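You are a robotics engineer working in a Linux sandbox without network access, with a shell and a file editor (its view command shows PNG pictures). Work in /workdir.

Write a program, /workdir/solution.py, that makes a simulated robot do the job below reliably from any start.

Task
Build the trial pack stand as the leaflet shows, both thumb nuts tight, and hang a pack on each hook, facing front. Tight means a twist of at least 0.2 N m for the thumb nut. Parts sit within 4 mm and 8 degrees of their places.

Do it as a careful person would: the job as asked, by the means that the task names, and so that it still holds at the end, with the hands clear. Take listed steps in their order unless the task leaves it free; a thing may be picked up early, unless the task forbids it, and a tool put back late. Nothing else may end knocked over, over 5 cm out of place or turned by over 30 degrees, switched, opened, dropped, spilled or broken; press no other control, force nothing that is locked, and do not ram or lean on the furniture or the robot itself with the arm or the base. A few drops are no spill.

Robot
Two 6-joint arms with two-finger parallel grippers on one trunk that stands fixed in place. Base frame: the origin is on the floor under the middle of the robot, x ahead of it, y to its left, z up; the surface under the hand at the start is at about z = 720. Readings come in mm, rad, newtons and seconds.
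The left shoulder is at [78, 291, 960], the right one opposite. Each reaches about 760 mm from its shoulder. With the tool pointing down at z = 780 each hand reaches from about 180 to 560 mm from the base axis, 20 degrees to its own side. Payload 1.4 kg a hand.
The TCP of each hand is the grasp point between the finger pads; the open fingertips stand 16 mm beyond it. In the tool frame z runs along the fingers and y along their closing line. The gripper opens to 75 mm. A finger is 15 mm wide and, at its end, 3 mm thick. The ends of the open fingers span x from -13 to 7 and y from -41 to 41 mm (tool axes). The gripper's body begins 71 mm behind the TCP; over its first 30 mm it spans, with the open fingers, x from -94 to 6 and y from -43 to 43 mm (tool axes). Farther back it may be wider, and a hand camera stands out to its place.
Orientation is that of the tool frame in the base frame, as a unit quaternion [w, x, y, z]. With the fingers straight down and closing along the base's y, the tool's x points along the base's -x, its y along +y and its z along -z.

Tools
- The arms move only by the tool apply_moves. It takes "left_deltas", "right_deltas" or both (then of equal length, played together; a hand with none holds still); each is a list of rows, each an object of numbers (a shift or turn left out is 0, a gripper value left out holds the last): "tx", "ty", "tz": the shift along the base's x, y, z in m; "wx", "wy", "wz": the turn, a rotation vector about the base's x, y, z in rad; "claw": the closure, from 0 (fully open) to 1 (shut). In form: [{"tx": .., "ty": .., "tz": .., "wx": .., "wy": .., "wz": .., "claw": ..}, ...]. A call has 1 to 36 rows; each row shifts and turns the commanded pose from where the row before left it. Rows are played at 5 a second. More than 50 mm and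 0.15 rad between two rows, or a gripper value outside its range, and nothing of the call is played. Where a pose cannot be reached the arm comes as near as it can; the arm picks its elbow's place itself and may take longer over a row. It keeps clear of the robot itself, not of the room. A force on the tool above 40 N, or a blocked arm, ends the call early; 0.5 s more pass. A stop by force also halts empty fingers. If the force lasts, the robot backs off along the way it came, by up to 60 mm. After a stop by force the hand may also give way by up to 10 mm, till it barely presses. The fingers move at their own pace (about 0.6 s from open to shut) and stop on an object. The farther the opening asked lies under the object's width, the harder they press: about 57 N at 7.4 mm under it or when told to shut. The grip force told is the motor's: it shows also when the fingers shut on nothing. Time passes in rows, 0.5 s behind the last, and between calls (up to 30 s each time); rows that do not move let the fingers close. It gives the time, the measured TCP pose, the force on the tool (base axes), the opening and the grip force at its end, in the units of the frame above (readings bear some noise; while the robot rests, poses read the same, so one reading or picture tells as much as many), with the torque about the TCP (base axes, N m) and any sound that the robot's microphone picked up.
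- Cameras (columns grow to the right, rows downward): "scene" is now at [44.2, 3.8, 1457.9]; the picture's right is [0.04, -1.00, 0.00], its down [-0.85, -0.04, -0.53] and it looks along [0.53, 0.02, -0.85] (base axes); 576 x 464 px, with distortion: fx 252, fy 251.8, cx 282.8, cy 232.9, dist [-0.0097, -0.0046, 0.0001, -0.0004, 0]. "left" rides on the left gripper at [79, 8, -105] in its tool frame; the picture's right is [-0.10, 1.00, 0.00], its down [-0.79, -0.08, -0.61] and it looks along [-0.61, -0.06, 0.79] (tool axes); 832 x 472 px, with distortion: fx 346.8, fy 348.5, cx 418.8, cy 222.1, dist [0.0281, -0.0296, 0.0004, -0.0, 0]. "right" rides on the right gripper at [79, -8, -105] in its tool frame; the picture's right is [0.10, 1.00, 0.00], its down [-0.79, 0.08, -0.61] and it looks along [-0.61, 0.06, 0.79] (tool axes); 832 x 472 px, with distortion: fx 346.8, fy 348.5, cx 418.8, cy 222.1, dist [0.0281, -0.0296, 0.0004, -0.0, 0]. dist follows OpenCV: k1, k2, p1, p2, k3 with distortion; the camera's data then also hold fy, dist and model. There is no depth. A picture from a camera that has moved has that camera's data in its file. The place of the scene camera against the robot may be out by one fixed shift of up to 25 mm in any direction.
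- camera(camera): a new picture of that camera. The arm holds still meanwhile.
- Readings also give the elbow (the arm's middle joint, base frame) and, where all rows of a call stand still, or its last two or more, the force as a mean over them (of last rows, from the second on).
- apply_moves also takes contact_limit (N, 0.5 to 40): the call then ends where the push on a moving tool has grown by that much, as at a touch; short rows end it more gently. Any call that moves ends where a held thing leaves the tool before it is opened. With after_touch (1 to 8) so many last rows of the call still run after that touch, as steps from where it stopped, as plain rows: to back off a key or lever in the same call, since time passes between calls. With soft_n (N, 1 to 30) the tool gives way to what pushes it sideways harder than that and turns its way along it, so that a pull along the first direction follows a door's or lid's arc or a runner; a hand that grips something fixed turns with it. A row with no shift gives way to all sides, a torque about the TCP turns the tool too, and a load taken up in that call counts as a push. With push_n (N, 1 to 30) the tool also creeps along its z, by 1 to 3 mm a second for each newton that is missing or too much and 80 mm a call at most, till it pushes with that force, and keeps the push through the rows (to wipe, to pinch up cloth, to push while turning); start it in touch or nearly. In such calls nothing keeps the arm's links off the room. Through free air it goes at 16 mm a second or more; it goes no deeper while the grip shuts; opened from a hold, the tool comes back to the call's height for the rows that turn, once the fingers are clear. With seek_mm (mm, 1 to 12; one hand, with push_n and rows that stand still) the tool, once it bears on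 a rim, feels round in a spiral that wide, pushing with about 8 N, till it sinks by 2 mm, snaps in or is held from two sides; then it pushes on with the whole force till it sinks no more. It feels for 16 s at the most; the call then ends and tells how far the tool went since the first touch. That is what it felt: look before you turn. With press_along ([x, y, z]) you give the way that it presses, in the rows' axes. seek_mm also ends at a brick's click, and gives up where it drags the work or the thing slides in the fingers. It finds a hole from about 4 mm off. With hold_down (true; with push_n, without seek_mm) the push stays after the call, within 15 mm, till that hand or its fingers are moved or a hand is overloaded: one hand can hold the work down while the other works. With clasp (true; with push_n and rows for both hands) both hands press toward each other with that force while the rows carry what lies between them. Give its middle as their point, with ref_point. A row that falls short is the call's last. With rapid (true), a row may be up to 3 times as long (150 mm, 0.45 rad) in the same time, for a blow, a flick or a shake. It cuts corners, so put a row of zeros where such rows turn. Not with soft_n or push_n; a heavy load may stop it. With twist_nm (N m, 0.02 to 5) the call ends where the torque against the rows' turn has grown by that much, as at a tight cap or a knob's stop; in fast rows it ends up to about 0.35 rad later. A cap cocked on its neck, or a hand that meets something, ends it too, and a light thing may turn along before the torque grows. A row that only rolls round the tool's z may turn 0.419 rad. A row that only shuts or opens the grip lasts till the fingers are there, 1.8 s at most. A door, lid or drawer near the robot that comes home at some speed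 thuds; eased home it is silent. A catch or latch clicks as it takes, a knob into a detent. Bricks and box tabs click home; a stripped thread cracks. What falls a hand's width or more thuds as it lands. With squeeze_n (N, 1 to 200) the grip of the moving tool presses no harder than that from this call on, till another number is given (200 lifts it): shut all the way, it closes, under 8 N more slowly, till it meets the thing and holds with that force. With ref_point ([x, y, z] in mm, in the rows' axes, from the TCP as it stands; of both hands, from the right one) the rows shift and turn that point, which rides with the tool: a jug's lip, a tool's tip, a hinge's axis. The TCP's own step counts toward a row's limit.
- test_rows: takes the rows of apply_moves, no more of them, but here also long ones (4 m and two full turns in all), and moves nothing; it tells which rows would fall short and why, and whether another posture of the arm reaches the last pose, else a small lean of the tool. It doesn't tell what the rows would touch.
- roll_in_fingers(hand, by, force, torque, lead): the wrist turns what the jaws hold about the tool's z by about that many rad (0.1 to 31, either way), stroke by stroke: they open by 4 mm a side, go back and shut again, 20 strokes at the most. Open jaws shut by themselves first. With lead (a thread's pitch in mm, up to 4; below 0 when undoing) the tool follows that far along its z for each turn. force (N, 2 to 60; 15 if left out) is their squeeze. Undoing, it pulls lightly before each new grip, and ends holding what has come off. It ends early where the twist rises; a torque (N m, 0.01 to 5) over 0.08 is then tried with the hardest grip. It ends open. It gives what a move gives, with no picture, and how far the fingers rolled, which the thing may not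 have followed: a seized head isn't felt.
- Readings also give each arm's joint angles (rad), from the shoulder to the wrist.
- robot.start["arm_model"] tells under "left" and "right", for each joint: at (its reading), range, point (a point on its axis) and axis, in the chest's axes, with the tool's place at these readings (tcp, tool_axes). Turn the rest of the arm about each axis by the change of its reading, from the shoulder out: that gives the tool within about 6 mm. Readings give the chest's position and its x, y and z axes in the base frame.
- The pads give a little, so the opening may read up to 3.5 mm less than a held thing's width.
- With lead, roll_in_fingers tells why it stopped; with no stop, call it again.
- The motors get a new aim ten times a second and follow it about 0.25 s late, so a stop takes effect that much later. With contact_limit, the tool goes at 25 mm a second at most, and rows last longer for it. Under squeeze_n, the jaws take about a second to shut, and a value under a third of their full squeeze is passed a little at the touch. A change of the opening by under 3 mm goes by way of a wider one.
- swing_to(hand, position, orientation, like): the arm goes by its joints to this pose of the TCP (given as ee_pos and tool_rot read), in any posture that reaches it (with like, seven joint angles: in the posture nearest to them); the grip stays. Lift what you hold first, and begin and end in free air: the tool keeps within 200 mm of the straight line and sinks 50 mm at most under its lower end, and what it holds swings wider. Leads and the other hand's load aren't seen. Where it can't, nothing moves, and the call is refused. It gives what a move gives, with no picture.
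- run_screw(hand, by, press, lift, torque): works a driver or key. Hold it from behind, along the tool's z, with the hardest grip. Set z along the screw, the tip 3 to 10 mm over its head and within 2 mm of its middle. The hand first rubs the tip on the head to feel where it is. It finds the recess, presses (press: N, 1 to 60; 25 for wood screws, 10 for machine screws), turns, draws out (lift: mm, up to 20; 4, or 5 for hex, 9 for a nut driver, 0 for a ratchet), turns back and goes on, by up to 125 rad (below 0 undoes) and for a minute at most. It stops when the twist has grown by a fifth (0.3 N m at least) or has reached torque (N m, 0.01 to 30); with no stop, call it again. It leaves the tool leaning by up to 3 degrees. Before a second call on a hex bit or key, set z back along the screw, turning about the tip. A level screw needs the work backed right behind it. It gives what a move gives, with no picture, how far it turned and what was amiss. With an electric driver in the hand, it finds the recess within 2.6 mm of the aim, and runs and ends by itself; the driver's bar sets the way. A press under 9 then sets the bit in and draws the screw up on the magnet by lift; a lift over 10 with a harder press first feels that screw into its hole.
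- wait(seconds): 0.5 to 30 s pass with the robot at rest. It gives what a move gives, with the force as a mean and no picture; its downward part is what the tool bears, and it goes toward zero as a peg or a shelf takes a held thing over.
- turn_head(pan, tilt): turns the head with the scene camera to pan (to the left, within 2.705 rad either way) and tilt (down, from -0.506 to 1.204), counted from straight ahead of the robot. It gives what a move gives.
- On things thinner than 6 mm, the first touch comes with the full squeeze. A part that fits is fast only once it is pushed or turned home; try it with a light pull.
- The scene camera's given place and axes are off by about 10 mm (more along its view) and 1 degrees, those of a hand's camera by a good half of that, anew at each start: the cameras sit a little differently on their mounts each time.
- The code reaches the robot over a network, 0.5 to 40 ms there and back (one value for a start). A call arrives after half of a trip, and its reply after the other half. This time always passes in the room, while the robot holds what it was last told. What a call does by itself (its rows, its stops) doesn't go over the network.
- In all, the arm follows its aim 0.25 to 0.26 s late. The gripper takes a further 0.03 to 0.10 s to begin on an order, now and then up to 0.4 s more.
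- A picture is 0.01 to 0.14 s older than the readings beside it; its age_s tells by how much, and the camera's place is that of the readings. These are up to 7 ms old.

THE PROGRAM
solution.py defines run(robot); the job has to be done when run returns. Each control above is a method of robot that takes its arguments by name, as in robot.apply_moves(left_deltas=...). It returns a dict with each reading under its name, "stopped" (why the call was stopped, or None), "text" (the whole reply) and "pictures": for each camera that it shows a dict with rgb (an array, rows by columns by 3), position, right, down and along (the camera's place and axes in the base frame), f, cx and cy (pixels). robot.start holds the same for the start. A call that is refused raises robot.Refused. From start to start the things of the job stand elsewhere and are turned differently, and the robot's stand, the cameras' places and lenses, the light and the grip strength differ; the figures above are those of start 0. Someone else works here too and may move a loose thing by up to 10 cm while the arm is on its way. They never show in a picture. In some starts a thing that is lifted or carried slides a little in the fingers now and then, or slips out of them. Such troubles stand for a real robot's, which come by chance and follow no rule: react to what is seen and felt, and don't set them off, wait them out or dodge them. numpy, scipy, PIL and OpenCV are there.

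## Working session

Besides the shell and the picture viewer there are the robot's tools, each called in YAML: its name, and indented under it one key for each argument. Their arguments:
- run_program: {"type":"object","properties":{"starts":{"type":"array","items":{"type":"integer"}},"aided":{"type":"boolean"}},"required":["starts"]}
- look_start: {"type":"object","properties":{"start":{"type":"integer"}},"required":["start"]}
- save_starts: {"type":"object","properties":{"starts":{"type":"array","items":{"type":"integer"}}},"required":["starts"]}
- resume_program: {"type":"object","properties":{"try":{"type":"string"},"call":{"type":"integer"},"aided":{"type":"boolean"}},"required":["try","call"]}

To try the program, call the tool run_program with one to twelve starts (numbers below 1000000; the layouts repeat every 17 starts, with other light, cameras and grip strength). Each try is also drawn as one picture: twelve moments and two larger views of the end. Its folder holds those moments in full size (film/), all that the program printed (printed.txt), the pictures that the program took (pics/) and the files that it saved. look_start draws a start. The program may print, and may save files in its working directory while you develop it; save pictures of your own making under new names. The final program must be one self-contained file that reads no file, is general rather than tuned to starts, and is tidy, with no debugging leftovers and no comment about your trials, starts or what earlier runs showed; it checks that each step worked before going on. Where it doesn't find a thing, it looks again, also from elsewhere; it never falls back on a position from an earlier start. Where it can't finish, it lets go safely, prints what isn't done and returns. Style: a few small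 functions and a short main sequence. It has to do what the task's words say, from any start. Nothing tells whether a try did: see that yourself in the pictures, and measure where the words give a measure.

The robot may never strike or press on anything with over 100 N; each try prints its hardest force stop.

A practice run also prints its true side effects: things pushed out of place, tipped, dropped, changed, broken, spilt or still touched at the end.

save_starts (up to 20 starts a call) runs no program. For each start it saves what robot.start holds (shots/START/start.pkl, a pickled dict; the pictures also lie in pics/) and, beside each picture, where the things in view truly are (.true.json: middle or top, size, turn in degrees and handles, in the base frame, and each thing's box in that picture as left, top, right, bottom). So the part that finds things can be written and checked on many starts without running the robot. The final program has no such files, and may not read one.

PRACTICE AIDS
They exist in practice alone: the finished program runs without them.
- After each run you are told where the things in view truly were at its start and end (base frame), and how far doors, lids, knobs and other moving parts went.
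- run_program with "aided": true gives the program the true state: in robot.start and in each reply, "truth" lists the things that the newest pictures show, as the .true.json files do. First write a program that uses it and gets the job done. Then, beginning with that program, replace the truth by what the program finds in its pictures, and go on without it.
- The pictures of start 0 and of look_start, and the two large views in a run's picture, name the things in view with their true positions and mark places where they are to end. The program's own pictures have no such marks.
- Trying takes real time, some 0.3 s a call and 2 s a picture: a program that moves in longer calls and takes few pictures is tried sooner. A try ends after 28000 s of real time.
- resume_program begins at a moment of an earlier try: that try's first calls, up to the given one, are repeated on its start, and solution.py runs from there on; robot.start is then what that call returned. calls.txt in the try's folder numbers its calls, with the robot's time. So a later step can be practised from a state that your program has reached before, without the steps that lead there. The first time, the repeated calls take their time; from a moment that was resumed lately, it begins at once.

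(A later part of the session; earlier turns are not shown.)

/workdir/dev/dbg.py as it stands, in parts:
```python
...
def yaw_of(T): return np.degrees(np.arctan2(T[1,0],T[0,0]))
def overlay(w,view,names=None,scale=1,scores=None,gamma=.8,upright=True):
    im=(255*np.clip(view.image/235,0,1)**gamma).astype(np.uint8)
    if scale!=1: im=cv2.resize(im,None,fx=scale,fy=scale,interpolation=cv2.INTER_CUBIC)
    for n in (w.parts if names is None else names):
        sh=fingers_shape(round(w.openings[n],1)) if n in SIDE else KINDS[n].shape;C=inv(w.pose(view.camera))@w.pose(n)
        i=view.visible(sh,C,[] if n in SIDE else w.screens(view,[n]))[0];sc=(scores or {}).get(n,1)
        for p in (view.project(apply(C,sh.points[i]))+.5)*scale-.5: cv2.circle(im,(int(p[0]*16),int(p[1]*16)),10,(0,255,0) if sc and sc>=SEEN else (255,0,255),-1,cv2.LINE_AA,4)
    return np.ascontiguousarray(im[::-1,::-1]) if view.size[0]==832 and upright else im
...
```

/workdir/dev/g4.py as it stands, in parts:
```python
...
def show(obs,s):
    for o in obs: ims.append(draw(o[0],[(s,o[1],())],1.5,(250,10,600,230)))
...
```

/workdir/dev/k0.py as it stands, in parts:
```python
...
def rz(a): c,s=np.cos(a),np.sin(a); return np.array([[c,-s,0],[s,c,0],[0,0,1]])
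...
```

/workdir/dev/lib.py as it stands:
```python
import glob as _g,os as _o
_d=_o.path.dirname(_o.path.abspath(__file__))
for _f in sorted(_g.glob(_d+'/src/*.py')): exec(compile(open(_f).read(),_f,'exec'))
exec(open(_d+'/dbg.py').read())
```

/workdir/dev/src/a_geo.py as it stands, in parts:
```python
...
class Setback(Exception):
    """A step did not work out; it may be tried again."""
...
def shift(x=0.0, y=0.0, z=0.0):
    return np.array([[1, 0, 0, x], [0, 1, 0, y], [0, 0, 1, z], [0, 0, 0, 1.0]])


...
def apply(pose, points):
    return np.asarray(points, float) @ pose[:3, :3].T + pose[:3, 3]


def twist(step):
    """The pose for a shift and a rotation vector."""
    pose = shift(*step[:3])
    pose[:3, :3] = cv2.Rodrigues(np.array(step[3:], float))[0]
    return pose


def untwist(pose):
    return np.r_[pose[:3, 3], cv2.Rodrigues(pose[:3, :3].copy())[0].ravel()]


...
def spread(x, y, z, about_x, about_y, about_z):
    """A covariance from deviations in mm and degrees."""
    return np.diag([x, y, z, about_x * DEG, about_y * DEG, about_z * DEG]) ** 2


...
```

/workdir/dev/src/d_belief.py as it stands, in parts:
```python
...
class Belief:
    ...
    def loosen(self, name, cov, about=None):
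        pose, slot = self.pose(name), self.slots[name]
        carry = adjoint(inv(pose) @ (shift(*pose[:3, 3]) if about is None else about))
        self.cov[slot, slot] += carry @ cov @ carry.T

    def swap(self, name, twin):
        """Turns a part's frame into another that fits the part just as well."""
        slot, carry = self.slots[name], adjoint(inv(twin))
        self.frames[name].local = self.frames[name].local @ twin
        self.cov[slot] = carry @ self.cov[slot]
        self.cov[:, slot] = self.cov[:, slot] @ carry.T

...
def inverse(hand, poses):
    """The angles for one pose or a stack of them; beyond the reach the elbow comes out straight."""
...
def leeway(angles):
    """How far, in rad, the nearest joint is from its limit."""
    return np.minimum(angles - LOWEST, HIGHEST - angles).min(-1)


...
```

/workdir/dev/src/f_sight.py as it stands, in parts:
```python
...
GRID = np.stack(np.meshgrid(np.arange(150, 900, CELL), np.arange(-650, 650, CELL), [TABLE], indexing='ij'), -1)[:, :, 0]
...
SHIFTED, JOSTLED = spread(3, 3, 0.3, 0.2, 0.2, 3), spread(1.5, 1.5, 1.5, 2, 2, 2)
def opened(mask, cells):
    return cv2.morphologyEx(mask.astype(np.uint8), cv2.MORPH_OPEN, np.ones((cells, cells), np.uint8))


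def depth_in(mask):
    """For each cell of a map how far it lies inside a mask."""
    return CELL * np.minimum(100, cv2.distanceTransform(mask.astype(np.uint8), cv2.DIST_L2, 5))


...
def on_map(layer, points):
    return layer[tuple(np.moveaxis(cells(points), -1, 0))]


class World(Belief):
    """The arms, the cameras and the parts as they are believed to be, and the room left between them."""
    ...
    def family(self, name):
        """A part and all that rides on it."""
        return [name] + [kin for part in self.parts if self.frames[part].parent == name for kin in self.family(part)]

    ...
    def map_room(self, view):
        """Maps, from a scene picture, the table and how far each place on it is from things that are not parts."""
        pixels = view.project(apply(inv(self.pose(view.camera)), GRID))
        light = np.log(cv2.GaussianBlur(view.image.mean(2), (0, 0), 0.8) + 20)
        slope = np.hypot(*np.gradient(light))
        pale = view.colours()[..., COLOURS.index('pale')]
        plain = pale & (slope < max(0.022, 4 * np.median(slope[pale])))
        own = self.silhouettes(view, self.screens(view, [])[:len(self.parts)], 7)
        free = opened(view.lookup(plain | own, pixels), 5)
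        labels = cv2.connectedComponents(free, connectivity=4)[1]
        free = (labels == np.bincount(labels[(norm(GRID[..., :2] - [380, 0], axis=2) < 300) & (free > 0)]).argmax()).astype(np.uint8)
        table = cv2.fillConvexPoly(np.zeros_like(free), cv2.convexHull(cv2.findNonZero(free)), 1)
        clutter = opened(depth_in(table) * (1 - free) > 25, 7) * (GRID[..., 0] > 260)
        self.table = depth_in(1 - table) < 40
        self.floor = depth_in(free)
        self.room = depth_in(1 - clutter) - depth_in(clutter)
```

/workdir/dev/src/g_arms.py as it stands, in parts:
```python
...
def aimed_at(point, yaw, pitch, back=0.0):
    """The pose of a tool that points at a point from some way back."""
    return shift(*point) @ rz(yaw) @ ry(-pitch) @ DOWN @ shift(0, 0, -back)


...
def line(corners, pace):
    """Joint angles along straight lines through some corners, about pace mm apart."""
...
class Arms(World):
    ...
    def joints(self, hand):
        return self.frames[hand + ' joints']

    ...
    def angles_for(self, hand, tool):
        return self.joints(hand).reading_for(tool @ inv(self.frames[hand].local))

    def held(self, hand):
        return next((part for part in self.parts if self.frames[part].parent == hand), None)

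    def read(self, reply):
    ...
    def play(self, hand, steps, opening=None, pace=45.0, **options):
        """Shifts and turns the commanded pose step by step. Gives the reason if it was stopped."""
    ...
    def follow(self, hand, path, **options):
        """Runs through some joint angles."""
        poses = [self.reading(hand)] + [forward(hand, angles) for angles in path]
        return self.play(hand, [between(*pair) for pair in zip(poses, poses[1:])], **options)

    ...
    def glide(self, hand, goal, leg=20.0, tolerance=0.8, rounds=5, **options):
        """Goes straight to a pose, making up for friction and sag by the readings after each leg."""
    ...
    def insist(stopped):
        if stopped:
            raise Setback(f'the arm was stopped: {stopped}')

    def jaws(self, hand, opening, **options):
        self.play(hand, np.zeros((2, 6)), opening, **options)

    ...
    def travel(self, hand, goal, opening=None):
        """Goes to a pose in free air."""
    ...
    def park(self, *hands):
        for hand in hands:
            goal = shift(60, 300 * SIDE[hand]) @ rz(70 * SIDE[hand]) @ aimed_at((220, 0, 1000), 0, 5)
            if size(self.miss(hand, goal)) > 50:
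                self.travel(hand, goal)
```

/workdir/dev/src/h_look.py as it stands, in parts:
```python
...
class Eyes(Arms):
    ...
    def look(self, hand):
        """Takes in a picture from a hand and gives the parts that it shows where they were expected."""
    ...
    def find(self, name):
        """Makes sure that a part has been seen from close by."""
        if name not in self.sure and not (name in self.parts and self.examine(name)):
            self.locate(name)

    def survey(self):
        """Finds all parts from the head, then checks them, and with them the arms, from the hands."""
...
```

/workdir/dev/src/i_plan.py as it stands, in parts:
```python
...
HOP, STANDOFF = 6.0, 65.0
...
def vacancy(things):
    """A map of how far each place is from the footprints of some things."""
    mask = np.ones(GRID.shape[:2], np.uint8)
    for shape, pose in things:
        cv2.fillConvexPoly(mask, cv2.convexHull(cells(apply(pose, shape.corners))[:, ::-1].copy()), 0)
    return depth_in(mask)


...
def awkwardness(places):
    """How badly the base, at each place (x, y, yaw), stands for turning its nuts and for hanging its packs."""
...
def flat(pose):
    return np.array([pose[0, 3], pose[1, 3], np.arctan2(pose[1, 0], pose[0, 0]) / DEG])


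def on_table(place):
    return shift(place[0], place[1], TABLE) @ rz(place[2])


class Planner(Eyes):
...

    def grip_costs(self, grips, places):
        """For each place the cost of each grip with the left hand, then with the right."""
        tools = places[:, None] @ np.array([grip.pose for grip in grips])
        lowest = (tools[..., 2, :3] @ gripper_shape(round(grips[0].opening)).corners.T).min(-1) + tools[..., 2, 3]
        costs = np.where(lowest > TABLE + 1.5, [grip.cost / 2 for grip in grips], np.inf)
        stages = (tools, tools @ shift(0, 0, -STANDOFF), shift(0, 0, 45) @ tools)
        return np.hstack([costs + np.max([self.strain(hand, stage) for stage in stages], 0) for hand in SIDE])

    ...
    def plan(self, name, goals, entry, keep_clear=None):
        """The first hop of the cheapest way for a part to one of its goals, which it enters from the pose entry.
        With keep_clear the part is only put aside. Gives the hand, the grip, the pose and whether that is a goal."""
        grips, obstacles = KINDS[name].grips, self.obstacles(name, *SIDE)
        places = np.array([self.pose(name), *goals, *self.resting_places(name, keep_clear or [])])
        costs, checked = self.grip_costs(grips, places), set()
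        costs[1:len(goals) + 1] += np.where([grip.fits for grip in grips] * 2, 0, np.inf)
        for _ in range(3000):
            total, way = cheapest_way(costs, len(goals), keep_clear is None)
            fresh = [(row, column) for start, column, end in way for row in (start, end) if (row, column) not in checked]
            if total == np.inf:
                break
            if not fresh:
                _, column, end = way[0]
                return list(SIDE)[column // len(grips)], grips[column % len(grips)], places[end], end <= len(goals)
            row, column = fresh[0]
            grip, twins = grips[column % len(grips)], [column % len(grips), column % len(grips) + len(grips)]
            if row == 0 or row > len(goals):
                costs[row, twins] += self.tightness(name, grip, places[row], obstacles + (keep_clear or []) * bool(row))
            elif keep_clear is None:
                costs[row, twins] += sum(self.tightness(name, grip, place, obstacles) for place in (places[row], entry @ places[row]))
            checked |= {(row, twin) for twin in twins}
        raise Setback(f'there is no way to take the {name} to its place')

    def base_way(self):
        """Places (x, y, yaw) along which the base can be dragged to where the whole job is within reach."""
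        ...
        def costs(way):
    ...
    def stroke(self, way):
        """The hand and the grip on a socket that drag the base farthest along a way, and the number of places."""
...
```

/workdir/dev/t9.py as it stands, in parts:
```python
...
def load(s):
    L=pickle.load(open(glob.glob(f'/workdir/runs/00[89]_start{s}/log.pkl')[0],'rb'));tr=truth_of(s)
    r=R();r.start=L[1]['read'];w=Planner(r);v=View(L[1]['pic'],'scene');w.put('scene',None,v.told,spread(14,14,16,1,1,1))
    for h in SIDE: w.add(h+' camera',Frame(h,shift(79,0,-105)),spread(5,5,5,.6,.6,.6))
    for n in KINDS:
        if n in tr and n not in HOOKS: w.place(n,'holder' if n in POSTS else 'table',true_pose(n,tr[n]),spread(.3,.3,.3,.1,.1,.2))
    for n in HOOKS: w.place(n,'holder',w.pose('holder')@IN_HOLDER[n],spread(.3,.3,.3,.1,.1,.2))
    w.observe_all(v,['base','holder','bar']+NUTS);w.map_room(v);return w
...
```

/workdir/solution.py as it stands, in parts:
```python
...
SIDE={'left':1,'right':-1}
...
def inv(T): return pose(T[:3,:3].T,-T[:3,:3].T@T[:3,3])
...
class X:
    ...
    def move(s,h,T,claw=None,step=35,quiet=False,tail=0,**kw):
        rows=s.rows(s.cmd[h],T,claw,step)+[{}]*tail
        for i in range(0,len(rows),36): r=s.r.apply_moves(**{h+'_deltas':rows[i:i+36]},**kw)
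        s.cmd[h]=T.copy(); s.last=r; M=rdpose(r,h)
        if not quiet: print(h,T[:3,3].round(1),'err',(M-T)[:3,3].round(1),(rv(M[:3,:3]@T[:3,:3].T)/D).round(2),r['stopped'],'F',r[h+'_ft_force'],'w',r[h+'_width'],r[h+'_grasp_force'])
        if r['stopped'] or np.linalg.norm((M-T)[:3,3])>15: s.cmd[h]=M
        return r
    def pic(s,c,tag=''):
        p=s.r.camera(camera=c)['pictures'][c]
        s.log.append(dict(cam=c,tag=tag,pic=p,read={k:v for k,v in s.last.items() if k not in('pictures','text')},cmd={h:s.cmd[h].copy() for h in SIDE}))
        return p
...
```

View /tmp/a.png

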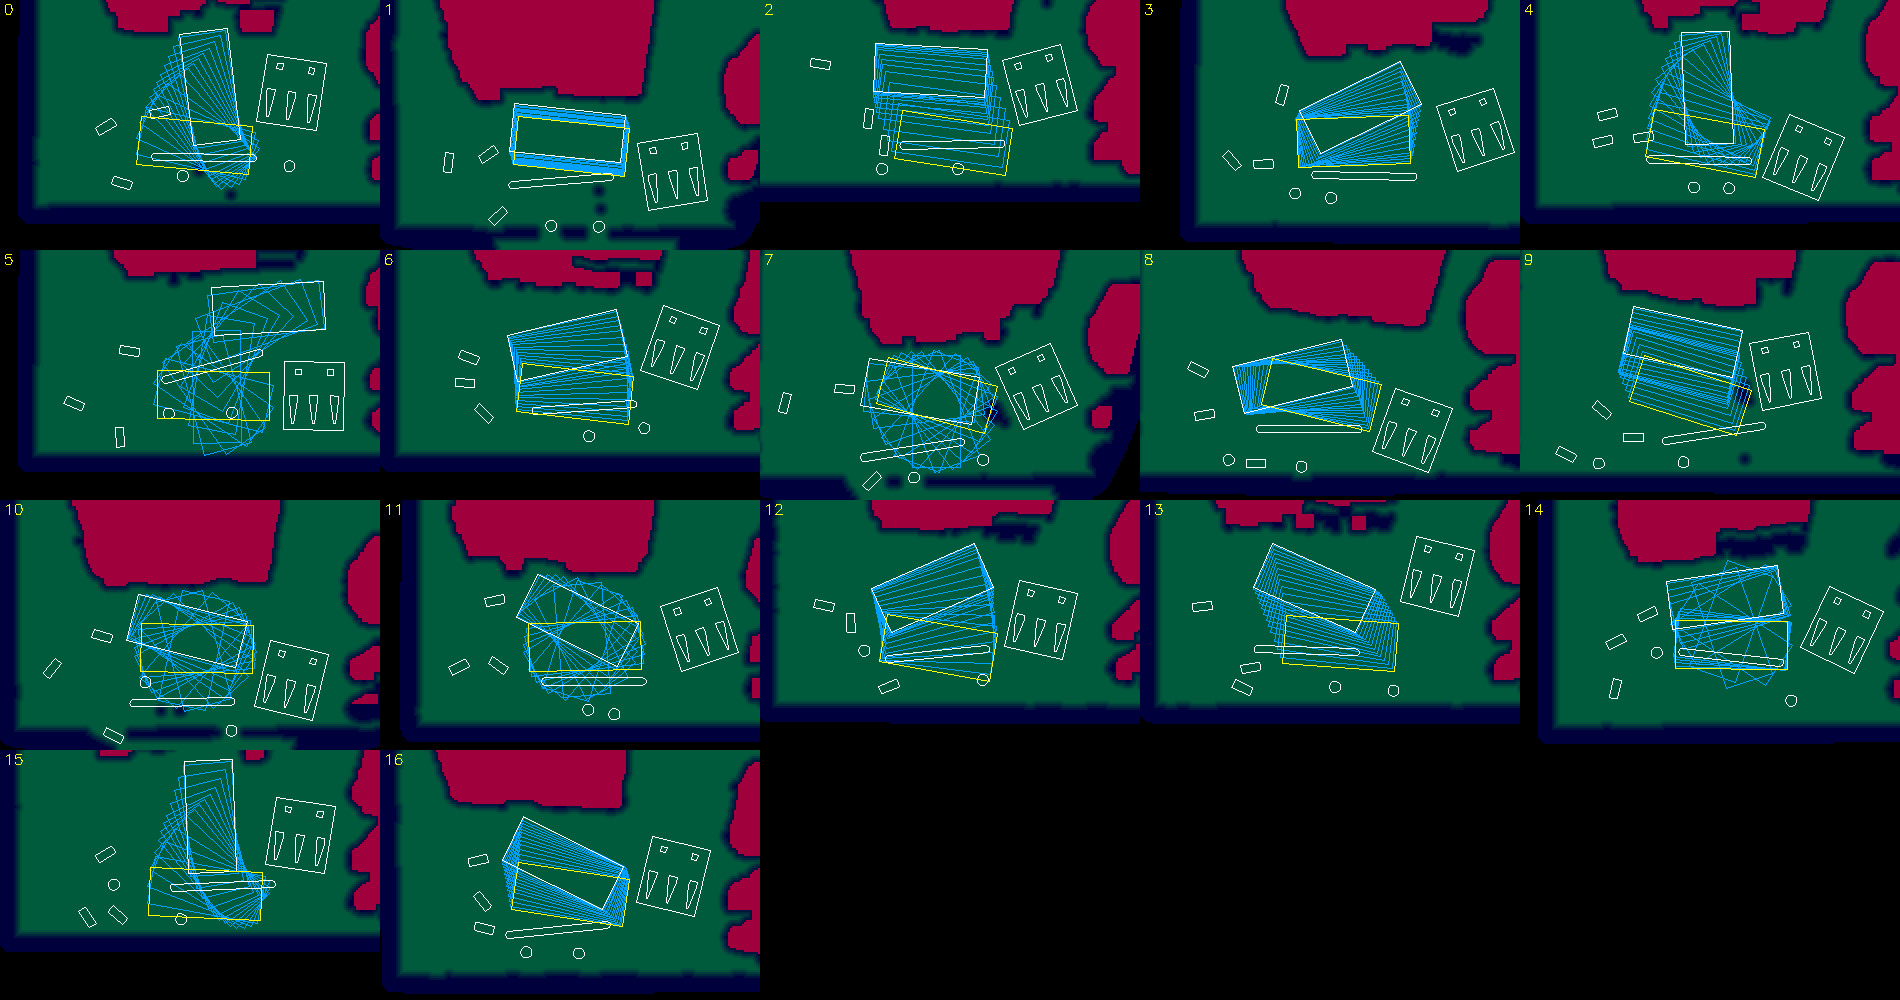

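```bash
cd /workdir/dev; python - <<'E'
s=open('src/f_sight.py').read()
s=s.replace("clutter = opened(depth_in(table) * (1 - free) > 25, 7) * (GRID[..., 0] > 260)","clutter = opened(1 - opened(depth_in(table) * (1 - free) < 25, 9), 8) * (GRID[..., 0] > 260)")
open('src/f_sight.py','w').write(s)
E
cat > src/j_hands.py <<'E'
# ---------------------------------------------------------------- taking and leaving things

class Hands(Planner):
    """Takes parts up, carries them and lets them go."""

    def grasp(self, name, hand, grip):
        """Shuts a hand on a part, looking twice on the way."""
        self.park(OTHER[hand])
        self.travel(hand, self.pose(name) @ grip.pose @ shift(0, 0, -STANDOFF), grip.opening)
        for back in (27, 0):
            if name not in self.look(hand):
                self.sure -= set(self.family(name) + [self.frames[name].parent])
                self.withdraw(hand, 40 - back)
                raise Setback(f'the {name} is not where it was')
            self.glide(hand, self.pose(name) @ grip.pose @ shift(0, 0, -back), tolerance=0.8 + back / 20)
        self.jaws(hand, 0, squeeze_n=KINDS[name].squeeze)
        if not -4.5 < self.openings[hand] - grip.width < 1.5:
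            self.loosen(name, SHIFTED)
            self.sure.discard(name)
            self.let_go(hand, grip)
            raise Setback(f'the fingers did not close on the {name} as they should')

    def pick_up(self, name, hand, grip):
        self.grasp(name, hand, grip)
        pads = self.pose(hand) @ grip.centre
        askew = untwist(inv(pads) @ self.pose(name) @ grip.pose @ grip.centre)
        pose = pads @ twist(askew * [1, 0, 1, 0, 1, 0]) @ inv(grip.pose @ grip.centre)
        self.place(name, hand, pose, spread(1.2, 0.3, 1.2, 0.7, 2, 0.7), pads)
        self.grips[hand] = grip
        self.glide(hand, shift(0, 0, 45) @ self.pose(hand), leg=16, rounds=0)
        self.check_load(hand)

    def check_load(self, hand):
        """Looks at a part in the hand, where it may have slid."""
        name, grip = self.held(hand), self.grips[hand]
        for slid in (1, 3, 6):
            self.loosen(name, spread(slid, 0.1, slid, 0.3, 2.5 * slid, 0.3), self.pose(hand) @ grip.centre)
            if self.openings[hand] < grip.width - 4.5:
                break
            if name in self.look(hand):
                return
        self.place(name, 'table', self.pose(name), SHIFTED)
        self.sure.discard(name)
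        raise Setback(f'the {name} has slipped out of the hand')

    def tool_for(self, hand, pose):
        """Where a hand has to be for the part in it to be at a pose."""
        return pose @ inv(self.frames[self.held(hand)].local)

    def withdraw(self, hand, distance):
        self.play(hand, [np.r_[-distance * self.pose(hand)[:3, 2], 0, 0, 0]], pace=15)

    def let_go(self, hand, grip):
        self.jaws(hand, grip.opening, squeeze_n=200)
        self.withdraw(hand, 50)

    def set_down(self, hand, place):
        name = self.held(hand)
        self.travel(hand, self.tool_for(hand, shift(0, 0, 40) @ place))
        self.check_load(hand)
        resting = self.tool_for(hand, place)
        self.glide(hand, shift(0, 0, 4) @ resting, tolerance=1.2)
        self.play(hand, [[0, 0, -5.5, 0, 0, 0]], pace=3)
        self.place(name, 'table', place, spread(3, 3, 0.3, 0.2, 0.2, 3))
        self.let_go(hand, self.grips[hand])
        if name not in self.look(hand):
            self.sure.discard(name)
            raise Setback(f'the {name} is not where it was put')

    def fetch(self, name, parent, seat, entry):
        """Takes a part so that it can be fitted at its seat, putting it down and taking it anew if need be."""
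        for _ in range(4):
            self.find(name)
            seat_pose = self.pose(parent) @ seat
            goals = [seat_pose @ twin for twin in KINDS[name].twins]
            hand, grip, place, last = self.plan(name, goals, seat_pose @ entry @ inv(seat_pose))
            self.pick_up(name, hand, grip)
            if last:
                self.swap(name, inv(place) @ seat_pose)
                return hand
            self.set_down(hand, place)
        raise Setback(f'the {name} cannot be gripped as it has to be')

    def put_aside(self, name, goals, keep_clear):
        self.find(name)
        hand, grip, place, _ = self.plan(name, goals, EYE, keep_clear)
        self.pick_up(name, hand, grip)
        self.set_down(hand, place)

    def drag_base(self, way):
        """Drags the base along a way by one of its sockets. Gives what is left of the way."""
        hand, grip, count = self.stroke(way)
        self.grasp('base', hand, grip)
        offset = inv(on_table(flat(self.pose('base')))) @ self.pose(hand)
        path = [self.angles_for(hand, shift(0, 0, 1) @ on_table(place) @ offset) for place in way[:count]]
        stopped = self.follow(hand, line([self.joints(hand).angles, *path], 14))
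        self.place('base', 'table', on_table(flat(self.pose(hand) @ inv(offset))), spread(5, 5, 0.2, 0.1, 0.1, 4),
                   shift(*self.pose(hand)[:3, 3]))
        self.let_go(hand, grip)
        self.sure.discard('base')
        self.insist(stopped)
        self.find('base')
        return way[count:]


E
cat > src/k_job.py <<'E'
# ---------------------------------------------------------------- the job

SEATS = {**{name: ('base', shift(x, SOCKET_Y, PLATE)) for name, x in zip(POSTS, (-SOCKET_X, SOCKET_X))},
         'bar': ('base', shift(0, SOCKET_Y, PLATE + SHOULDER)),
         **{name: ('bar', shift(x, 0, BAR_HEIGHT)) for name, x in zip(NUTS, (-SOCKET_X, SOCKET_X))},
         **{name: ('bar', shift(x, 0, BAR_HEIGHT)) for name, x in zip(HOOKS, (-HOOK_PITCH, 0, HOOK_PITCH))},
         **{name: (hook, shift(0, -30, ROD_Z + 3.3 - HOLE_TOP)) for name, hook in zip(PACKS, HOOKS)}}


def finished(name, base):
    """The pose that a part has in the finished stand."""
    return base if name == 'base' else finished(SEATS[name][0], base) @ SEATS[name][1]


class Job(Hands):
    def __init__(self, robot):
        super().__init__(robot)
        self.grips = {}

    def set_base(self):
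        """Brings the base to where both arms can work on it, after clearing its way."""
        self.find('base')
        if awkwardness(flat(self.pose('base'))) < 3:
            return
        way = self.base_way()
        swept = [(BASE.shape, on_table(place)) for place in way[::2]] + [(BASE.shape, on_table(way[-1]))]
        stand = [(KINDS[name].shape, finished(name, swept[-1][1])) for name in POSTS]
        for name in ['bar'] + NUTS + PACKS + HOOKS:
            if self.frames[name].parent == 'table' and on_map(vacancy(swept), apply(self.pose(name), KINDS[name].shape.dots)).min() < 16:
                self.put_aside(name, [finished(name, swept[-1][1]) @ twin for twin in KINDS[name].twins], swept[::2] + swept[-1:] + stand)
        goal = way[-1]
        while len(way):
            way = self.drag_base(way)
        if awkwardness(flat(self.pose('base'))) > awkwardness(goal) + 3:
            raise Setback('the base has not got to its place')


E
cat > tail.py <<'E'
# ======== development tail
import pickle as _pk, time as _tm, os as _os, sys as _sys, traceback as _tb
exec(open('/workdir/dev/dbg.py').read())
np.set_printoptions(precision=1,suppress=True,linewidth=220)
_LOG=open('log.txt','w',buffering=1);_T0=_tm.time()
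def log(*a): print(*a,file=_LOG)
class Proxy:
    def __init__(s,r): s.r=r;s.n=0;s.start=r.start;s.Refused=r.Refused;s.truth={};s.last=r.start
    def __getattr__(s,k):
        f=getattr(s.r,k)
        def g(**kw):
            o=f(**kw);s.n+=1
            if k=='camera':
                if 'truth' in o: s.truth=o['truth']
                s.pic=o['pictures'][kw['camera']];return o
            s.last=o;h='left' if 'left_deltas' in kw or kw.get('hand')=='left' else 'right'
            rows=kw.get(h+'_deltas',[]);d=[sum(r.get(a,0) for r in rows)*(1000 if a[0]=='t' else 57.3) for a in('tx','ty','tz','wx','wy','wz')]
            log(f"    #{s.n} {k[:5]} {h[0]} n{len(rows)} {np.array(d)}",{a:b for a,b in kw.items() if 'deltas' not in a and a!='hand'} or '',o.get(h+'_ee_pos'),'F',o.get(h+'_ft_force'),'w',o.get(h+'_width'),o.get(h+'_grasp_force'),o.get('stopped') or '',*[f'{a}={b}' for a,b in o.items() if 'sound' in a or 'heard' in a])
            if k in('roll_in_fingers',) or 'seek_mm' in kw or 'twist_nm' in kw: log('     ',{a:b for a,b in o.items() if a not in s.start})
            return o
        return g
def _wrap(cls,name,show=None):
    f=getattr(cls,name)
    def g(self,*a,**k):
        log(f'{_tm.time()-_T0:.0f}s #{self.robot.n} {name}',*[x if isinstance(x,str) else f'grip(p{x.pitch} w{x.width} b{x.centre[2,3]:.0f})' if isinstance(x,Grip) else x[:3,3] if getattr(x,'shape',0)==(4,4) else '' for x in a])
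        try: r=f(self,*a,**k)
        except Setback as e:
            if not getattr(e,'told',0): log('  !!',name,e);e.told=1
            raise
        if show: log('   ->',show(r))
        return r
    setattr(cls,name,g)
for _c,_ns in ((Arms,'travel'),(Eyes,'examine locate survey'),(Planner,'plan base_way'),(Hands,'grasp check_load set_down fetch put_aside drag_base let_go')):
    for _n in _ns.split(): _wrap(_c,_n)
_wrap(Eyes,'spot',str);_wrap(Arms,'glide',lambda r:round(r,2))
_oa=World.observe_all
def _observe_all(self,view,names):
    sc=_oa(self,view,names);n=self.robot.n
    log(f'   #{n} {view.camera}',' '.join(f"{k.split()[0][:3]}{k.split()[-1][0]}:{'-' if v is None else int(v*100)}" for k,v in sc.items()))
    cv2.imwrite(f'ov_{n:04d}.jpg',overlay(self,view,list(sc),scores=sc)[...,::-1],[1,88])
    return sc
World.observe_all=_observe_all
def checkpoint(job,tag):
    d=dict(job.__dict__);p=d.pop('robot');d['reply']={k:v for k,v in d['reply'].items() if k!='pictures'};d['view']=None
    fr={k:(type(f).__name__,f.__dict__) for k,f in d.pop('frames').items()};gr={h:g.__dict__ for h,g in d.pop('grips').items()}
    _pk.dump((p.n,d,fr,gr),open(f'ck_{p.n:04d}.pkl','wb'));log(f'==== checkpoint {tag} call {p.n}')
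def restore(job,f):
    n,d,fr,gr=_pk.load(open(f,'rb'));job.__dict__.update(d);job.robot.n=n;job.frames={}
    for k,(t,dd) in fr.items(): o=object.__new__(globals()[t]);o.__dict__.update(dd);job.frames[k]=o
    for h,dd in gr.items(): o=object.__new__(Grip);o.__dict__.update(dd);job.grips[h]=o
    job.read(job.robot.start)
def state(job):
    for n in job.parts: T=job.pose(n);log(f'  {n:12s} on {job.frames[n].parent:10s}',apply(T,KINDS[n].shape.middle),round(yaw_of(T),1),'tilt',round(np.degrees(np.arccos(min(1,T[2,2]))),1),n in job.sure)
def run(robot):
    job=Job(Proxy(robot))
    try: exec(open('/workdir/dev/script.py').read(),{**globals(),'job':job,'robot':job.robot})
    except Exception as e: log(_tb.format_exc());print('FAILED',repr(e))
    state(job);print('calls',job.robot.n,'time',round(_tm.time()-_T0))
E
cat > mk.sh <<'E'
#!/bin/sh
cd /workdir/dev; cat src/*.py tail.py > /workdir/solution.py; python -m py_compile /workdir/solution.py
E
chmod +x mk.sh; cat > script.py <<'E'
job.survey();state(job);checkpoint(job,'survey')
job.set_base();checkpoint(job,'base')
job.park(*SIDE)
E
./mk.sh
```

```text
(no output)
```

run_program:
  starts: [2]

```text
start 2: the program ran to its end; ended at 110 s after 51 calls; force stops 0; side effects: none; picture: runs/010_start2/film.png
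truly, at the start (base frame, mm): stand base middle [598.0, 98.0, 739.0], turned -93.0 degrees; stand post middle [608.0, -122.0, 809.0], turned -75.0 degrees; stand post middle [629.0, -199.0, 809.0], turned -75.0 degrees; crossbar middle [412.0, 43.0, 731.0], turned -89.0 degrees; display hook middle [514.0, -135.0, 755.0], turned -75.0 degrees; vitamin d pack middle [614.0, 373.0, 767.0], turned -100.0 degrees; display hook middle [528.0, -185.0, 755.0], turned -75.0 degrees; probiotic pack middle [410.0, 213.0, 767.0], turned -5.0 degrees; display hook middle [542.0, -235.0, 755.0], turned -75.0 degrees; melatonin pack middle [477.0, 252.0, 767.0], turned 174.0 degrees; thumb nut middle [351.0, 219.0, 728.0], turned 6.0 degrees; thumb nut middle [351.0, 29.0, 728.0], turned 71.0 degrees; magnesium bottle middle [375.0, -425.0, 764.0], turned -80.0 degrees; biotin bottle middle [405.0, -340.0, 758.0], turned -105.0 degrees; turmeric bottle middle [465.0, -425.0, 763.0], turned -65.0 degrees; brown carton left bottom flap middle [395.0, -580.0, 728.0], turned to 0.0 degrees (shut 90.0, open 0.0)
truly, at the end (base frame, mm): stand base middle [598.0, 98.0, 739.0], turned -93.0 degrees; stand post middle [608.0, -122.0, 809.0], turned -75.0 degrees; stand post middle [629.0, -199.0, 809.0], turned -75.0 degrees; crossbar middle [348.0, 379.0, 731.0], turned 85.0 degrees; display hook middle [514.0, -135.0, 755.0], turned -75.0 degrees; vitamin d pack middle [614.0, 373.0, 767.0], turned -100.0 degrees; display hook middle [528.0, -185.0, 755.0], turned -75.0 degrees; probiotic pack middle [410.0, 213.0, 767.0], turned -5.0 degrees; display hook middle [542.0, -235.0, 755.0], turned -75.0 degrees; melatonin pack middle [477.0, 252.0, 767.0], turned 174.0 degrees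; thumb nut middle [351.0, 219.0, 728.0], turned 6.0 degrees; thumb nut middle [351.0, 29.0, 728.0], turned 71.0 degrees; magnesium bottle middle [375.0, -425.0, 764.0], turned -80.0 degrees; brown carton left bottom flap middle [395.0, -580.0, 728.0], turned to 0.0 degrees (shut 90.0, open 0.0); brown carton front bottom flap middle [391.0, -610.0, 722.0], turned to 0.0 degrees (shut 90.0, open 0.0); biotin bottle middle [405.0, -340.0, 758.0], turned -105.0 degrees
truly, parts that move: brown carton left bottom flap turns from 90 (shut) to 0 (open) degrees: 0 at the start, 0 to 0 on the way, 0 at the end; brown carton front bottom flap turns from 90 (shut) to 0 (open) degrees: 0 at the start, 0 to 0 on the way, 0 at the end
FAILED Setback('there is no way to take the second nut to its place')
calls 51 time 109
```

```bash
cd /workdir/runs/010_start2; cut -c1-200 log.txt | grep -v '^  File\|^    raise\|\^\^' | head -150
```

```text
0s #0 survey
0s #0 travel left [ 135.2  506.7 1000. ]
    #1 apply l n14 [-170.1  371.7   -9.7    2.7   -3.2   70.3]  [135.3, 505.1, 999.8] F [2.1, 2.8, 2.0] w 74.9 0.1 
2s #1 travel right [ 135.2 -506.7 1000. ]
    #2 apply r n12 [-142.9  -70.5   12.7   -2.6   -4.7  -69.7]  [134.5, -507.3, 1000.5] F [0.8, -1.6, 2.0] w 74.9 0.0 
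    #3 turn_ r n0 [0. 0. 0. 0. 0. 0.] {'pan': 0.0, 'tilt': 1.05} [134.4, -507.3, 1000.5] F [-0.4, -0.8, 0.3] w 74.9 0.0 
5s #4 spot  base
   -> True
9s #4 spot  holder
   -> True
12s #4 spot  bar
   -> True
16s #4 spot  first nut
   -> True
16s #4 spot  second nut
   -> True
17s #4 spot  orange pack
   -> True
18s #4 spot  green pack
   -> True
18s #4 spot  blue pack
   -> True
19s #4 travel left [493.9 127.3 901.8] 
    #5 apply l n22 [ 360.1 -378.4  -96.9   10.2  -20.1  -85.4]  [494.8, 128.3, 906.8] F [-0.1, -0.2, 2.2] w 74.9 0.1 
   #6 left camera holh:75 basb:62 lefp:65 rigp:73 firh:67 sech:71 orap:83
27s #6 travel left [525.5 167.  901.9] 
    #7 apply l n5 [ 31.5  35.2   4.4  -0.6  -2.6 -28.9]  [528.0, 163.6, 909.4] F [-7.1, 1.0, -0.4] w 74.9 0.0 
   #8 left camera holh:82 basb:72 barb:63 lefp:71
29s #8 travel left [ 135.2  506.7 1000. ]
    #9 apply l n27 [-398.2  354.7   90.8   -7.1   23.9  113.5]  [127.9, 519.2, 998.0] F [0.6, 4.0, 1.5] w 74.9 0.1 
32s #9 travel right [534.3  55.3 849.9] 
    #10 apply r n36 [407.8 568.8 -84.2 -28.3 -23.  100.2]  [541.1, 63.3, 918.1] F [-10.0, -8.0, -2.2] w 74.9 0.1 
    #11 apply r n2 [ -6.8  -5.2 -65.2  -3.9   5.1   0. ]  [534.8, 57.0, 853.1] F [6.7, 5.4, 0.1] w 74.9 0.1 
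   #12 right camera basb:76 orap:75 blup:82 grep:88
38s #12 travel right [525.4  22.3 902.2] 
    #13 apply r n3 [ -7.2 -29.   54.2  -2.4  -0.7  14.5]  [530.7, 28.4, 903.5] F [10.0, 6.3, 1.2] w 74.9 0.1 
   #14 right camera basb:80 grep:87 blup:85 barb:86 firn:86
40s #14 examine right post
40s #14 travel right [ 594.7 -231.8  887.1] 
    #15 apply r n13 [  65.7 -255.2  -12.    -0.2    0.6    1.2]  [592.7, -228.0, 889.6] F [9.1, 0.3, 0.6] w 74.9 0.1 
   #16 right camera basb:86 barb:74 holh:75 rigp:58 lefp:59 firh:71 sech:72
43s #16 examine third hook
43s #16 travel right [ 519.  -236.4  842.1] 
    #17 apply r n7 [-73.6  -4.9 -46.5  -6.8  12.9 -44.8]  [519.6, -233.3, 845.4] F [7.8, 0.9, -0.3] w 74.9 0.1 
   #18 right camera holh:77 basb:74 sech:62 firh:73 thih:61 rigp:77 lefp:70
46s #18 examine first nut
46s #18 travel right [ 135.2 -506.7 1000. ]
    #19 apply r n28 [-387.7 -269.2  154.    23.1    1.6  -71.1]  [132.3, -502.7, 1000.2] F [-1.0, 2.5, -1.3] w 74.9 0.1 
48s #19 travel left [333.9 230.3 815. ] 
    #20 apply l n25 [ 208.5 -294.  -181.2    3.6   -9.5 -114.6]  [337.2, 225.6, 817.0] F [0.9, -0.9, 1.7] w 74.9 0.1 
   #21 left camera basb:73 barb:70 grep:57 blup:68 orap:94 firn:81 secn:96
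53s #21 examine second nut
53s #21 travel left [339.9  44.9 815.2] 
    #22 apply l n9 [  -1.  -189.8    2.1   -1.     0.3  -16.5]  [335.8, 34.0, 820.1] F [1.2, -0.4, 3.2] w 74.9 0.0 
   #23 left camera barb:67 holh:87 basb:71 sech:65 firh:79 secn:83
55s #23 examine orange pack
55s #23 travel left [569.2 372.6 844.9] 
    #24 apply l n17 [236.3 338.9  35.2  -7.6 -12.7  60.6]  [573.9, 371.8, 856.2] F [-0.4, 0.6, 2.9] w 74.9 0.1 
   #25 left camera orap:82 basb:68
  base         on table      [598.8  98.3 738.4] -92.2 tilt 0.2 True
  holder       on table      [ 562.1 -177.1  742.4] -74.4 tilt 0.1 True
  bar          on table      [411.6  41.3 731.9] -88.4 tilt 0.1 True
  first nut    on table      [349.6 216.1 728. ] 4.9 tilt 0.0 True
  second nut   on table      [350.3  26.9 728.2] 19.2 tilt 0.0 True
  orange pack  on table      [613.3 374.3 766.9] -99.3 tilt 0.1 True
  green pack   on table      [409.5 211.1 767.2] -4.4 tilt 0.1 True
  blue pack    on table      [476.6 250.8 767.1] 174.1 tilt 0.1 True
  left post    on holder     [ 609.4 -122.   808.7] -75.0 tilt 0.2 True
  right post   on holder     [ 630.8 -199.   809. ] -74.6 tilt 0.3 True
  first hook   on holder     [ 515.7 -136.1  755. ] -74.2 tilt 0.8 True
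  second hook  on holder     [ 529.9 -186.2  754.9] -74.4 tilt 0.8 True
  third hook   on holder     [ 544.2 -236.3  755. ] -74.3 tilt 0.8 True
==== checkpoint survey call 25
59s #25 base_way
60s #25 put_aside bar  
60s #25 plan bar  [0. 0. 0.] 
68s #25 grasp bar left grip(p0 w6 b7)
68s #25 travel left [412.8   4.3 805.3] 
    #26 apply l n17 [-165.3 -379.2  -49.9   23.    22.3  -85.8]  [406.8, -6.3, 805.6] F [-7.6, 6.7, 1.1] w 26.1 0.0 
   #27 left camera holh:81 barb:64 basb:0 lefp:67 firh:72 rigp:81 secn:83 sech:61
74s #27 glide left [413.2   4.3 767.2]
    #28 apply l n1 [  1.6  -1.  -18.5   0.   -0.   -0.3]  [407.8, -6.1, 785.9] F [4.9, -6.4, -2.2] w 26.1 0.0 
    #29 apply l n1 [  2.3  -2.2 -17.3  -0.   -0.1  -0.3]  [409.7, -8.9, 770.4] F [-0.9, 1.3, 2.1] w 26.1 0.0 
   -> 2.03
   #30 left camera holh:80 barb:64 basb:73 lefp:66 rigp:78 secn:84 firh:74
77s #30 glide left [413.2   4.3 740.2]
    #31 apply l n1 [ -0.    0.1 -14.5   0.1  -0.   -0. ]  [410.2, -8.1, 755.7] F [-6.4, 5.2, 1.8] w 26.1 0.1 
    #32 apply l n1 [ -0.5  -0.7 -14.3  -0.2  -0.3   0.1]  [409.8, -9.5, 741.4] F [-0.1, 0.2, 2.9] w 26.1 0.1 
    #33 apply l n1 [-0.1  0.5  0.   0.1  0.1  0.1]  [409.7, -9.4, 741.4] F [0.8, -0.3, 1.6] w 26.1 0.0 
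   -> 0.8
    #34 apply l n2 [0. 0. 0. 0. 0. 0.] {'squeeze_n': 200} [409.9, -9.0, 741.4] F [-6.2, 4.9, 2.7] w 5.5 56.5 
80s #34 glide left [413.3   4.2 785.1]
    #35 apply l n1 [-0.1  0.2 15.   0.   0.   0. ]  [409.9, -9.3, 751.9] F [0.4, 1.3, -3.9] w 5.5 56.9 
    #36 apply l n1 [-0.3  0.6 19.6 -0.1 -0.1  0. ]  [410.3, -9.3, 771.8] F [-0.4, 0.7, -3.6] w 5.5 57.0 
    #37 apply l n1 [-0.8  0.7 14.8  0.1  0.1  0. ]  [410.4, -10.0, 787.0] F [7.5, -6.7, -3.7] w 5.5 56.6 
   -> 1.77
82s #37 check_load left
   #38 left camera holh:79 basb:69 barb:71 lefp:63 firh:71 rigp:79 secn:84
83s #38 set_down left [345. 380. 720.]
83s #38 travel left [348.5 417.2 779.7]
    #39 apply l n35 [-60.  435.2  -5.2 -40.3  15.6 168.5]  [350.1, 429.8, 784.4] F [0.5, 0.0, 1.0] w 5.5 57.5 
89s #39 check_load left
   #40 left camera barb:60
90s #40 glide left [348.5 417.2 743.6]
    #41 apply l n1 [  0.   -2.4 -19.7  -0.   -0.1  -0.1]  [349.9, 427.4, 765.2] F [0.1, -0.3, 2.0] w 5.5 56.8 
    #42 apply l n1 [  0.3  -2.3 -20.2  -0.   -0.1   0.1]  [349.3, 424.5, 746.1] F [-1.2, 0.4, 3.0] w 5.9 0.3 
    #43 apply l n1 [ 0.6  0.4 -0.8  0.   0.   0.1]  [349.4, 423.7, 743.7] F [-3.1, -1.7, 1.2] w 5.5 57.4 
    #44 apply l n1 [ 0.6  1.   0.9  0.1 -0.1  0.1]  [350.8, 424.8, 743.7] F [-2.8, -1.7, 1.4] w 5.5 56.8 
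    #45 apply l n1 [-0.4  0.2  0.9  0.2 -0.   0.1]  [349.5, 424.5, 744.2] F [2.6, 3.0, -2.7] w 5.5 56.8 
    #46 apply l n1 [ 0.5  0.4  0.6  0.1  0.1 -0.2]  [351.7, 425.5, 745.4] F [2.9, 2.2, -2.5] w 5.5 57.1 
    #47 apply l n1 [-1.1 -0.3 -0.3 -0.1  0.1 -0.1]  [351.2, 425.9, 745.1] F [1.2, 0.2, -0.5] w 5.5 57.3 
   -> 1.37
    #48 apply l n2 [ 0.   0.  -5.5  0.   0.   0. ]  [349.8, 424.0, 742.8] F [-2.5, -2.0, 9.0] w 5.5 57.6 
95s #48 let_go left grip(p0 w6 b7)
    #49 apply l n2 [0. 0. 0. 0. 0. 0.] {'squeeze_n': 200} [350.0, 423.9, 742.1] F [-1.1, -0.9, 3.0] w 26.1 0.1 
    #50 apply l n4 [ 0.2  0.6 50.   0.   0.   0. ]  [349.6, 424.4, 787.0] F [0.8, 0.4, -3.4] w 26.1 0.1 
   #51 left camera barb:52
98s #51 put_aside second nut  
98s #51 plan second nut  [0. 0. 0.] 
  !! plan there is no way to take the second nut to its place
Traceback (most recent call last):
<run_path>.Setback: there is no way to take the second nut to its place

  base         on table      [600.1  97.3 738.5] -92.3 tilt 0.1 True
  holder       on table      [ 562.7 -177.5  742.3] -74.3 tilt 0.1 True
  bar          on table      [345.3 380.5 731.5] 85.0 tilt 0.0 True
  first nut    on table      [350.1 216.3 727.9] 5.3 tilt 0.0 True
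  second nut   on table      [350.2  27.8 728.2] 18.7 tilt 0.0 True
  orange pack  on table      [614.  374.1 766.9] -99.3 tilt 0.1 True
  green pack   on table      [410.1 211.1 767.1] -4.4 tilt 0.1 True
  blue pack    on table      [477.2 250.7 767. ] 174.1 tilt 0.1 True
  left post    on holder     [ 610.2 -122.1  808.6] -74.1 tilt 0.3 True
  right post   on holder     [ 631.4 -199.4  808.9] -74.1 tilt 0.3 True
  first hook   on holder     [ 516.3 -136.6  754.9] -74.2 tilt 0.8 True
  second hook  on holder     [ 530.5 -186.7  754.8] -74.4 tilt 0.8 True
  third hook   on holder     [ 544.7 -236.8  755. ] -74.3 tilt 0.8 True
```

```bash
cd /workdir/dev; python - <<'E'
from lib import *
L=pickle.load(open('../runs/008_start0/log.pkl','rb'));print([j['range'] for j in L[0]['read']['arm_model']['right']['joints']] if 'joints' in L[0]['read']['arm_model']['right'] else L[0]['read']['arm_model']['right'])
for z in (740,770,830,870,900,920,940,960):
    out=[]
    for roll in (0,45,90,110):
        ok=[r for r in range(100,600,2) if leeway(inverse('right',aimed_at((60+r,-300,z),0,0)@rz(roll)))>.05]
        out.append((ok[0],ok[-1]) if ok else None)
    print(z,out,inverse('right',aimed_at((60+(out[0] or (0,400))[1],-300,z),0,0)).round(2).tolist())
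E
```

```text
{'at': [0.31311, 0.27803, 0.0, 1.52158, 1.33553, 1.57341, 0.30927], 'range': [[-2.58309, 3.01942], [-1.53589, 2.05949], [0.0, 0.0], [0.03491, 3.05433], [-1.53589, 1.53589], [0.03491, 3.10669], [-2.05949, 2.05949]], 'point': [[60.0, -300.0, -40.9], [79.0, -293.8, 0.0], [79.0, -293.8, 0.0], [148.0, -271.5, 253.9], [387.9, -193.8, 256.7], [426.0, -181.5, 183.0], [388.6, -193.7, 147.4]], 'axis': [[0.0, 0.0, 1.0], [-0.308, 0.9514, 0.0], [0.0, 0.0, 0.0], [-0.308, 0.9514, 0.0], [-0.308, 0.9514, 0.0], [-0.9514, -0.308, -0.0066], [0.0071, -0.0004, -1.0]], 'slides': [False, False, False, False, False, False, False], 'tcp': [345.6, -193.9, 16.1], 'tool_axes': [[-1.0, -0.0038, -0.0071], [-0.0038, 1.0, -0.0004], [0.0071, -0.0004, -1.0]]}
740 [(100, 486), (100, 498), (108, 528), (124, 544)] [0.0, 1.38, 0.54, 1.22, -0.0, 0.0]
770 [(100, 484), (100, 496), (100, 526), (112, 542)] [0.0, 1.33, 0.54, 1.28, -0.0, 0.0]
830 [(100, 476), (100, 488), (100, 518), (100, 532)] [0.0, 1.23, 0.49, 1.42, -0.0, 0.0]
870 [(100, 464), (100, 476), (100, 506), (100, 520)] [0.0, 1.13, 0.53, 1.48, -0.0, 0.0]
900 [(100, 448), (100, 458), (100, 490), (100, 504)] [0.0, 1.0, 0.65, 1.48, -0.0, 0.0]
920 [(100, 434), (100, 444), (100, 474), (100, 490)] [0.0, 0.91, 0.74, 1.48, -0.0, 0.0]
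940 [(100, 416), (100, 428), (100, 458), (100, 474)] [0.0, 0.81, 0.85, 1.48, -0.0, 0.0]
960 [(100, 394), (100, 406), (100, 436), (106, 452)] [0.0, 0.69, 0.97, 1.48, -0.0, 0.0]
```

```bash
cd /workdir/dev; python - <<'E'
s=open('src/i_plan.py').read()
s=s.replace('''    def grip_costs(self, grips, places):''','''    def grip_costs(self, grips, places, entry=shift(0, 0, 45), standoff=STANDOFF):''')
s=s.replace("stages = (tools, tools @ shift(0, 0, -STANDOFF), shift(0, 0, 45) @ tools)","stages = (tools, tools @ shift(0, 0, -standoff), entry @ tools)")
s=s.replace('''        costs[1:len(goals) + 1] += np.where([grip.fits for grip in grips] * 2, 0, np.inf)
''','''        costs[1:len(goals) + 1] = self.grip_costs(grips, np.array(goals), entry, 25) + [0 if grip.fits else np.inf for grip in grips * 2]
''')
open('src/i_plan.py','w').write(s)
E
cat > script.py <<'E'
restore(job,'/workdir/runs/010_start2/ck_0025.pkl')
job.set_base();checkpoint(job,'base')
job.park(*SIDE)
E
./mk.sh; sed -n '20,30p' ../runs/010_start2/calls.txt | cut -c1-120
```

```text
20 64.4 s apply_moves
21 64.4 s camera
22 67.5 s apply_moves
23 67.5 s camera
24 71.8 s apply_moves
25 71.8 s camera
26 84.9 s apply_moves
27 84.9 s camera
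28 86.1 s apply_moves
29 86.8 s apply_moves
30 86.8 s camera
```

resume_program:
  try: "010_start2"
  call: 25

```text
start 2: the program ran to its end; ended at 114 s after 31 calls; force stops 0; side effects: none; picture: runs/011_start2/film.png
truly, at the start (base frame, mm): stand base middle [598.0, 98.0, 739.0], turned -93.0 degrees; stand post middle [608.0, -122.0, 809.0], turned -75.0 degrees; stand post middle [629.0, -199.0, 809.0], turned -75.0 degrees; crossbar middle [412.0, 43.0, 731.0], turned -89.0 degrees; display hook middle [514.0, -135.0, 755.0], turned -75.0 degrees; vitamin d pack middle [614.0, 373.0, 767.0], turned -100.0 degrees; display hook middle [528.0, -185.0, 755.0], turned -75.0 degrees; probiotic pack middle [410.0, 213.0, 767.0], turned -5.0 degrees; display hook middle [542.0, -235.0, 755.0], turned -75.0 degrees; melatonin pack middle [477.0, 252.0, 767.0], turned 174.0 degrees; thumb nut middle [351.0, 219.0, 728.0], turned 6.0 degrees; thumb nut middle [351.0, 29.0, 728.0], turned 71.0 degrees; magnesium bottle middle [375.0, -425.0, 764.0], turned -80.0 degrees; biotin bottle middle [405.0, -340.0, 758.0], turned -105.0 degrees; turmeric bottle middle [465.0, -425.0, 763.0], turned -65.0 degrees; brown carton left bottom flap middle [395.0, -580.0, 728.0], turned to 0.0 degrees (shut 90.0, open 0.0)
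truly, at the end (base frame, mm): stand base middle [598.0, 98.0, 739.0], turned -93.0 degrees; stand post middle [608.0, -122.0, 809.0], turned -75.0 degrees; stand post middle [629.0, -199.0, 809.0], turned -75.0 degrees; crossbar middle [374.0, 387.0, 731.0], turned 91.0 degrees; display hook middle [514.0, -135.0, 755.0], turned -75.0 degrees; vitamin d pack middle [614.0, 373.0, 767.0], turned -100.0 degrees; display hook middle [528.0, -185.0, 755.0], turned -75.0 degrees; probiotic pack middle [410.0, 213.0, 767.0], turned -5.0 degrees; display hook middle [542.0, -235.0, 755.0], turned -75.0 degrees; melatonin pack middle [477.0, 252.0, 767.0], turned 174.0 degrees; thumb nut middle [351.0, 219.0, 728.0], turned 6.0 degrees; thumb nut middle [351.0, 29.0, 728.0], turned 71.0 degrees; magnesium bottle middle [375.0, -425.0, 764.0], turned -80.0 degrees; brown carton left bottom flap middle [395.0, -580.0, 728.0], turned to 0.0 degrees (shut 90.0, open 0.0); brown carton front bottom flap middle [391.0, -610.0, 722.0], turned to 0.0 degrees (shut 90.0, open 0.0); biotin bottle middle [405.0, -340.0, 758.0], turned -105.0 degrees
truly, parts that move: brown carton left bottom flap turns from 90 (shut) to 0 (open) degrees: 0 at the start, 0 to 0 on the way, 0 at the end; brown carton front bottom flap turns from 90 (shut) to 0 (open) degrees: 0 at the start, 0 to 0 on the way, 0 at the end
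FAILED Setback('there is no way to take the second nut to its place')
calls 56 time 75
```

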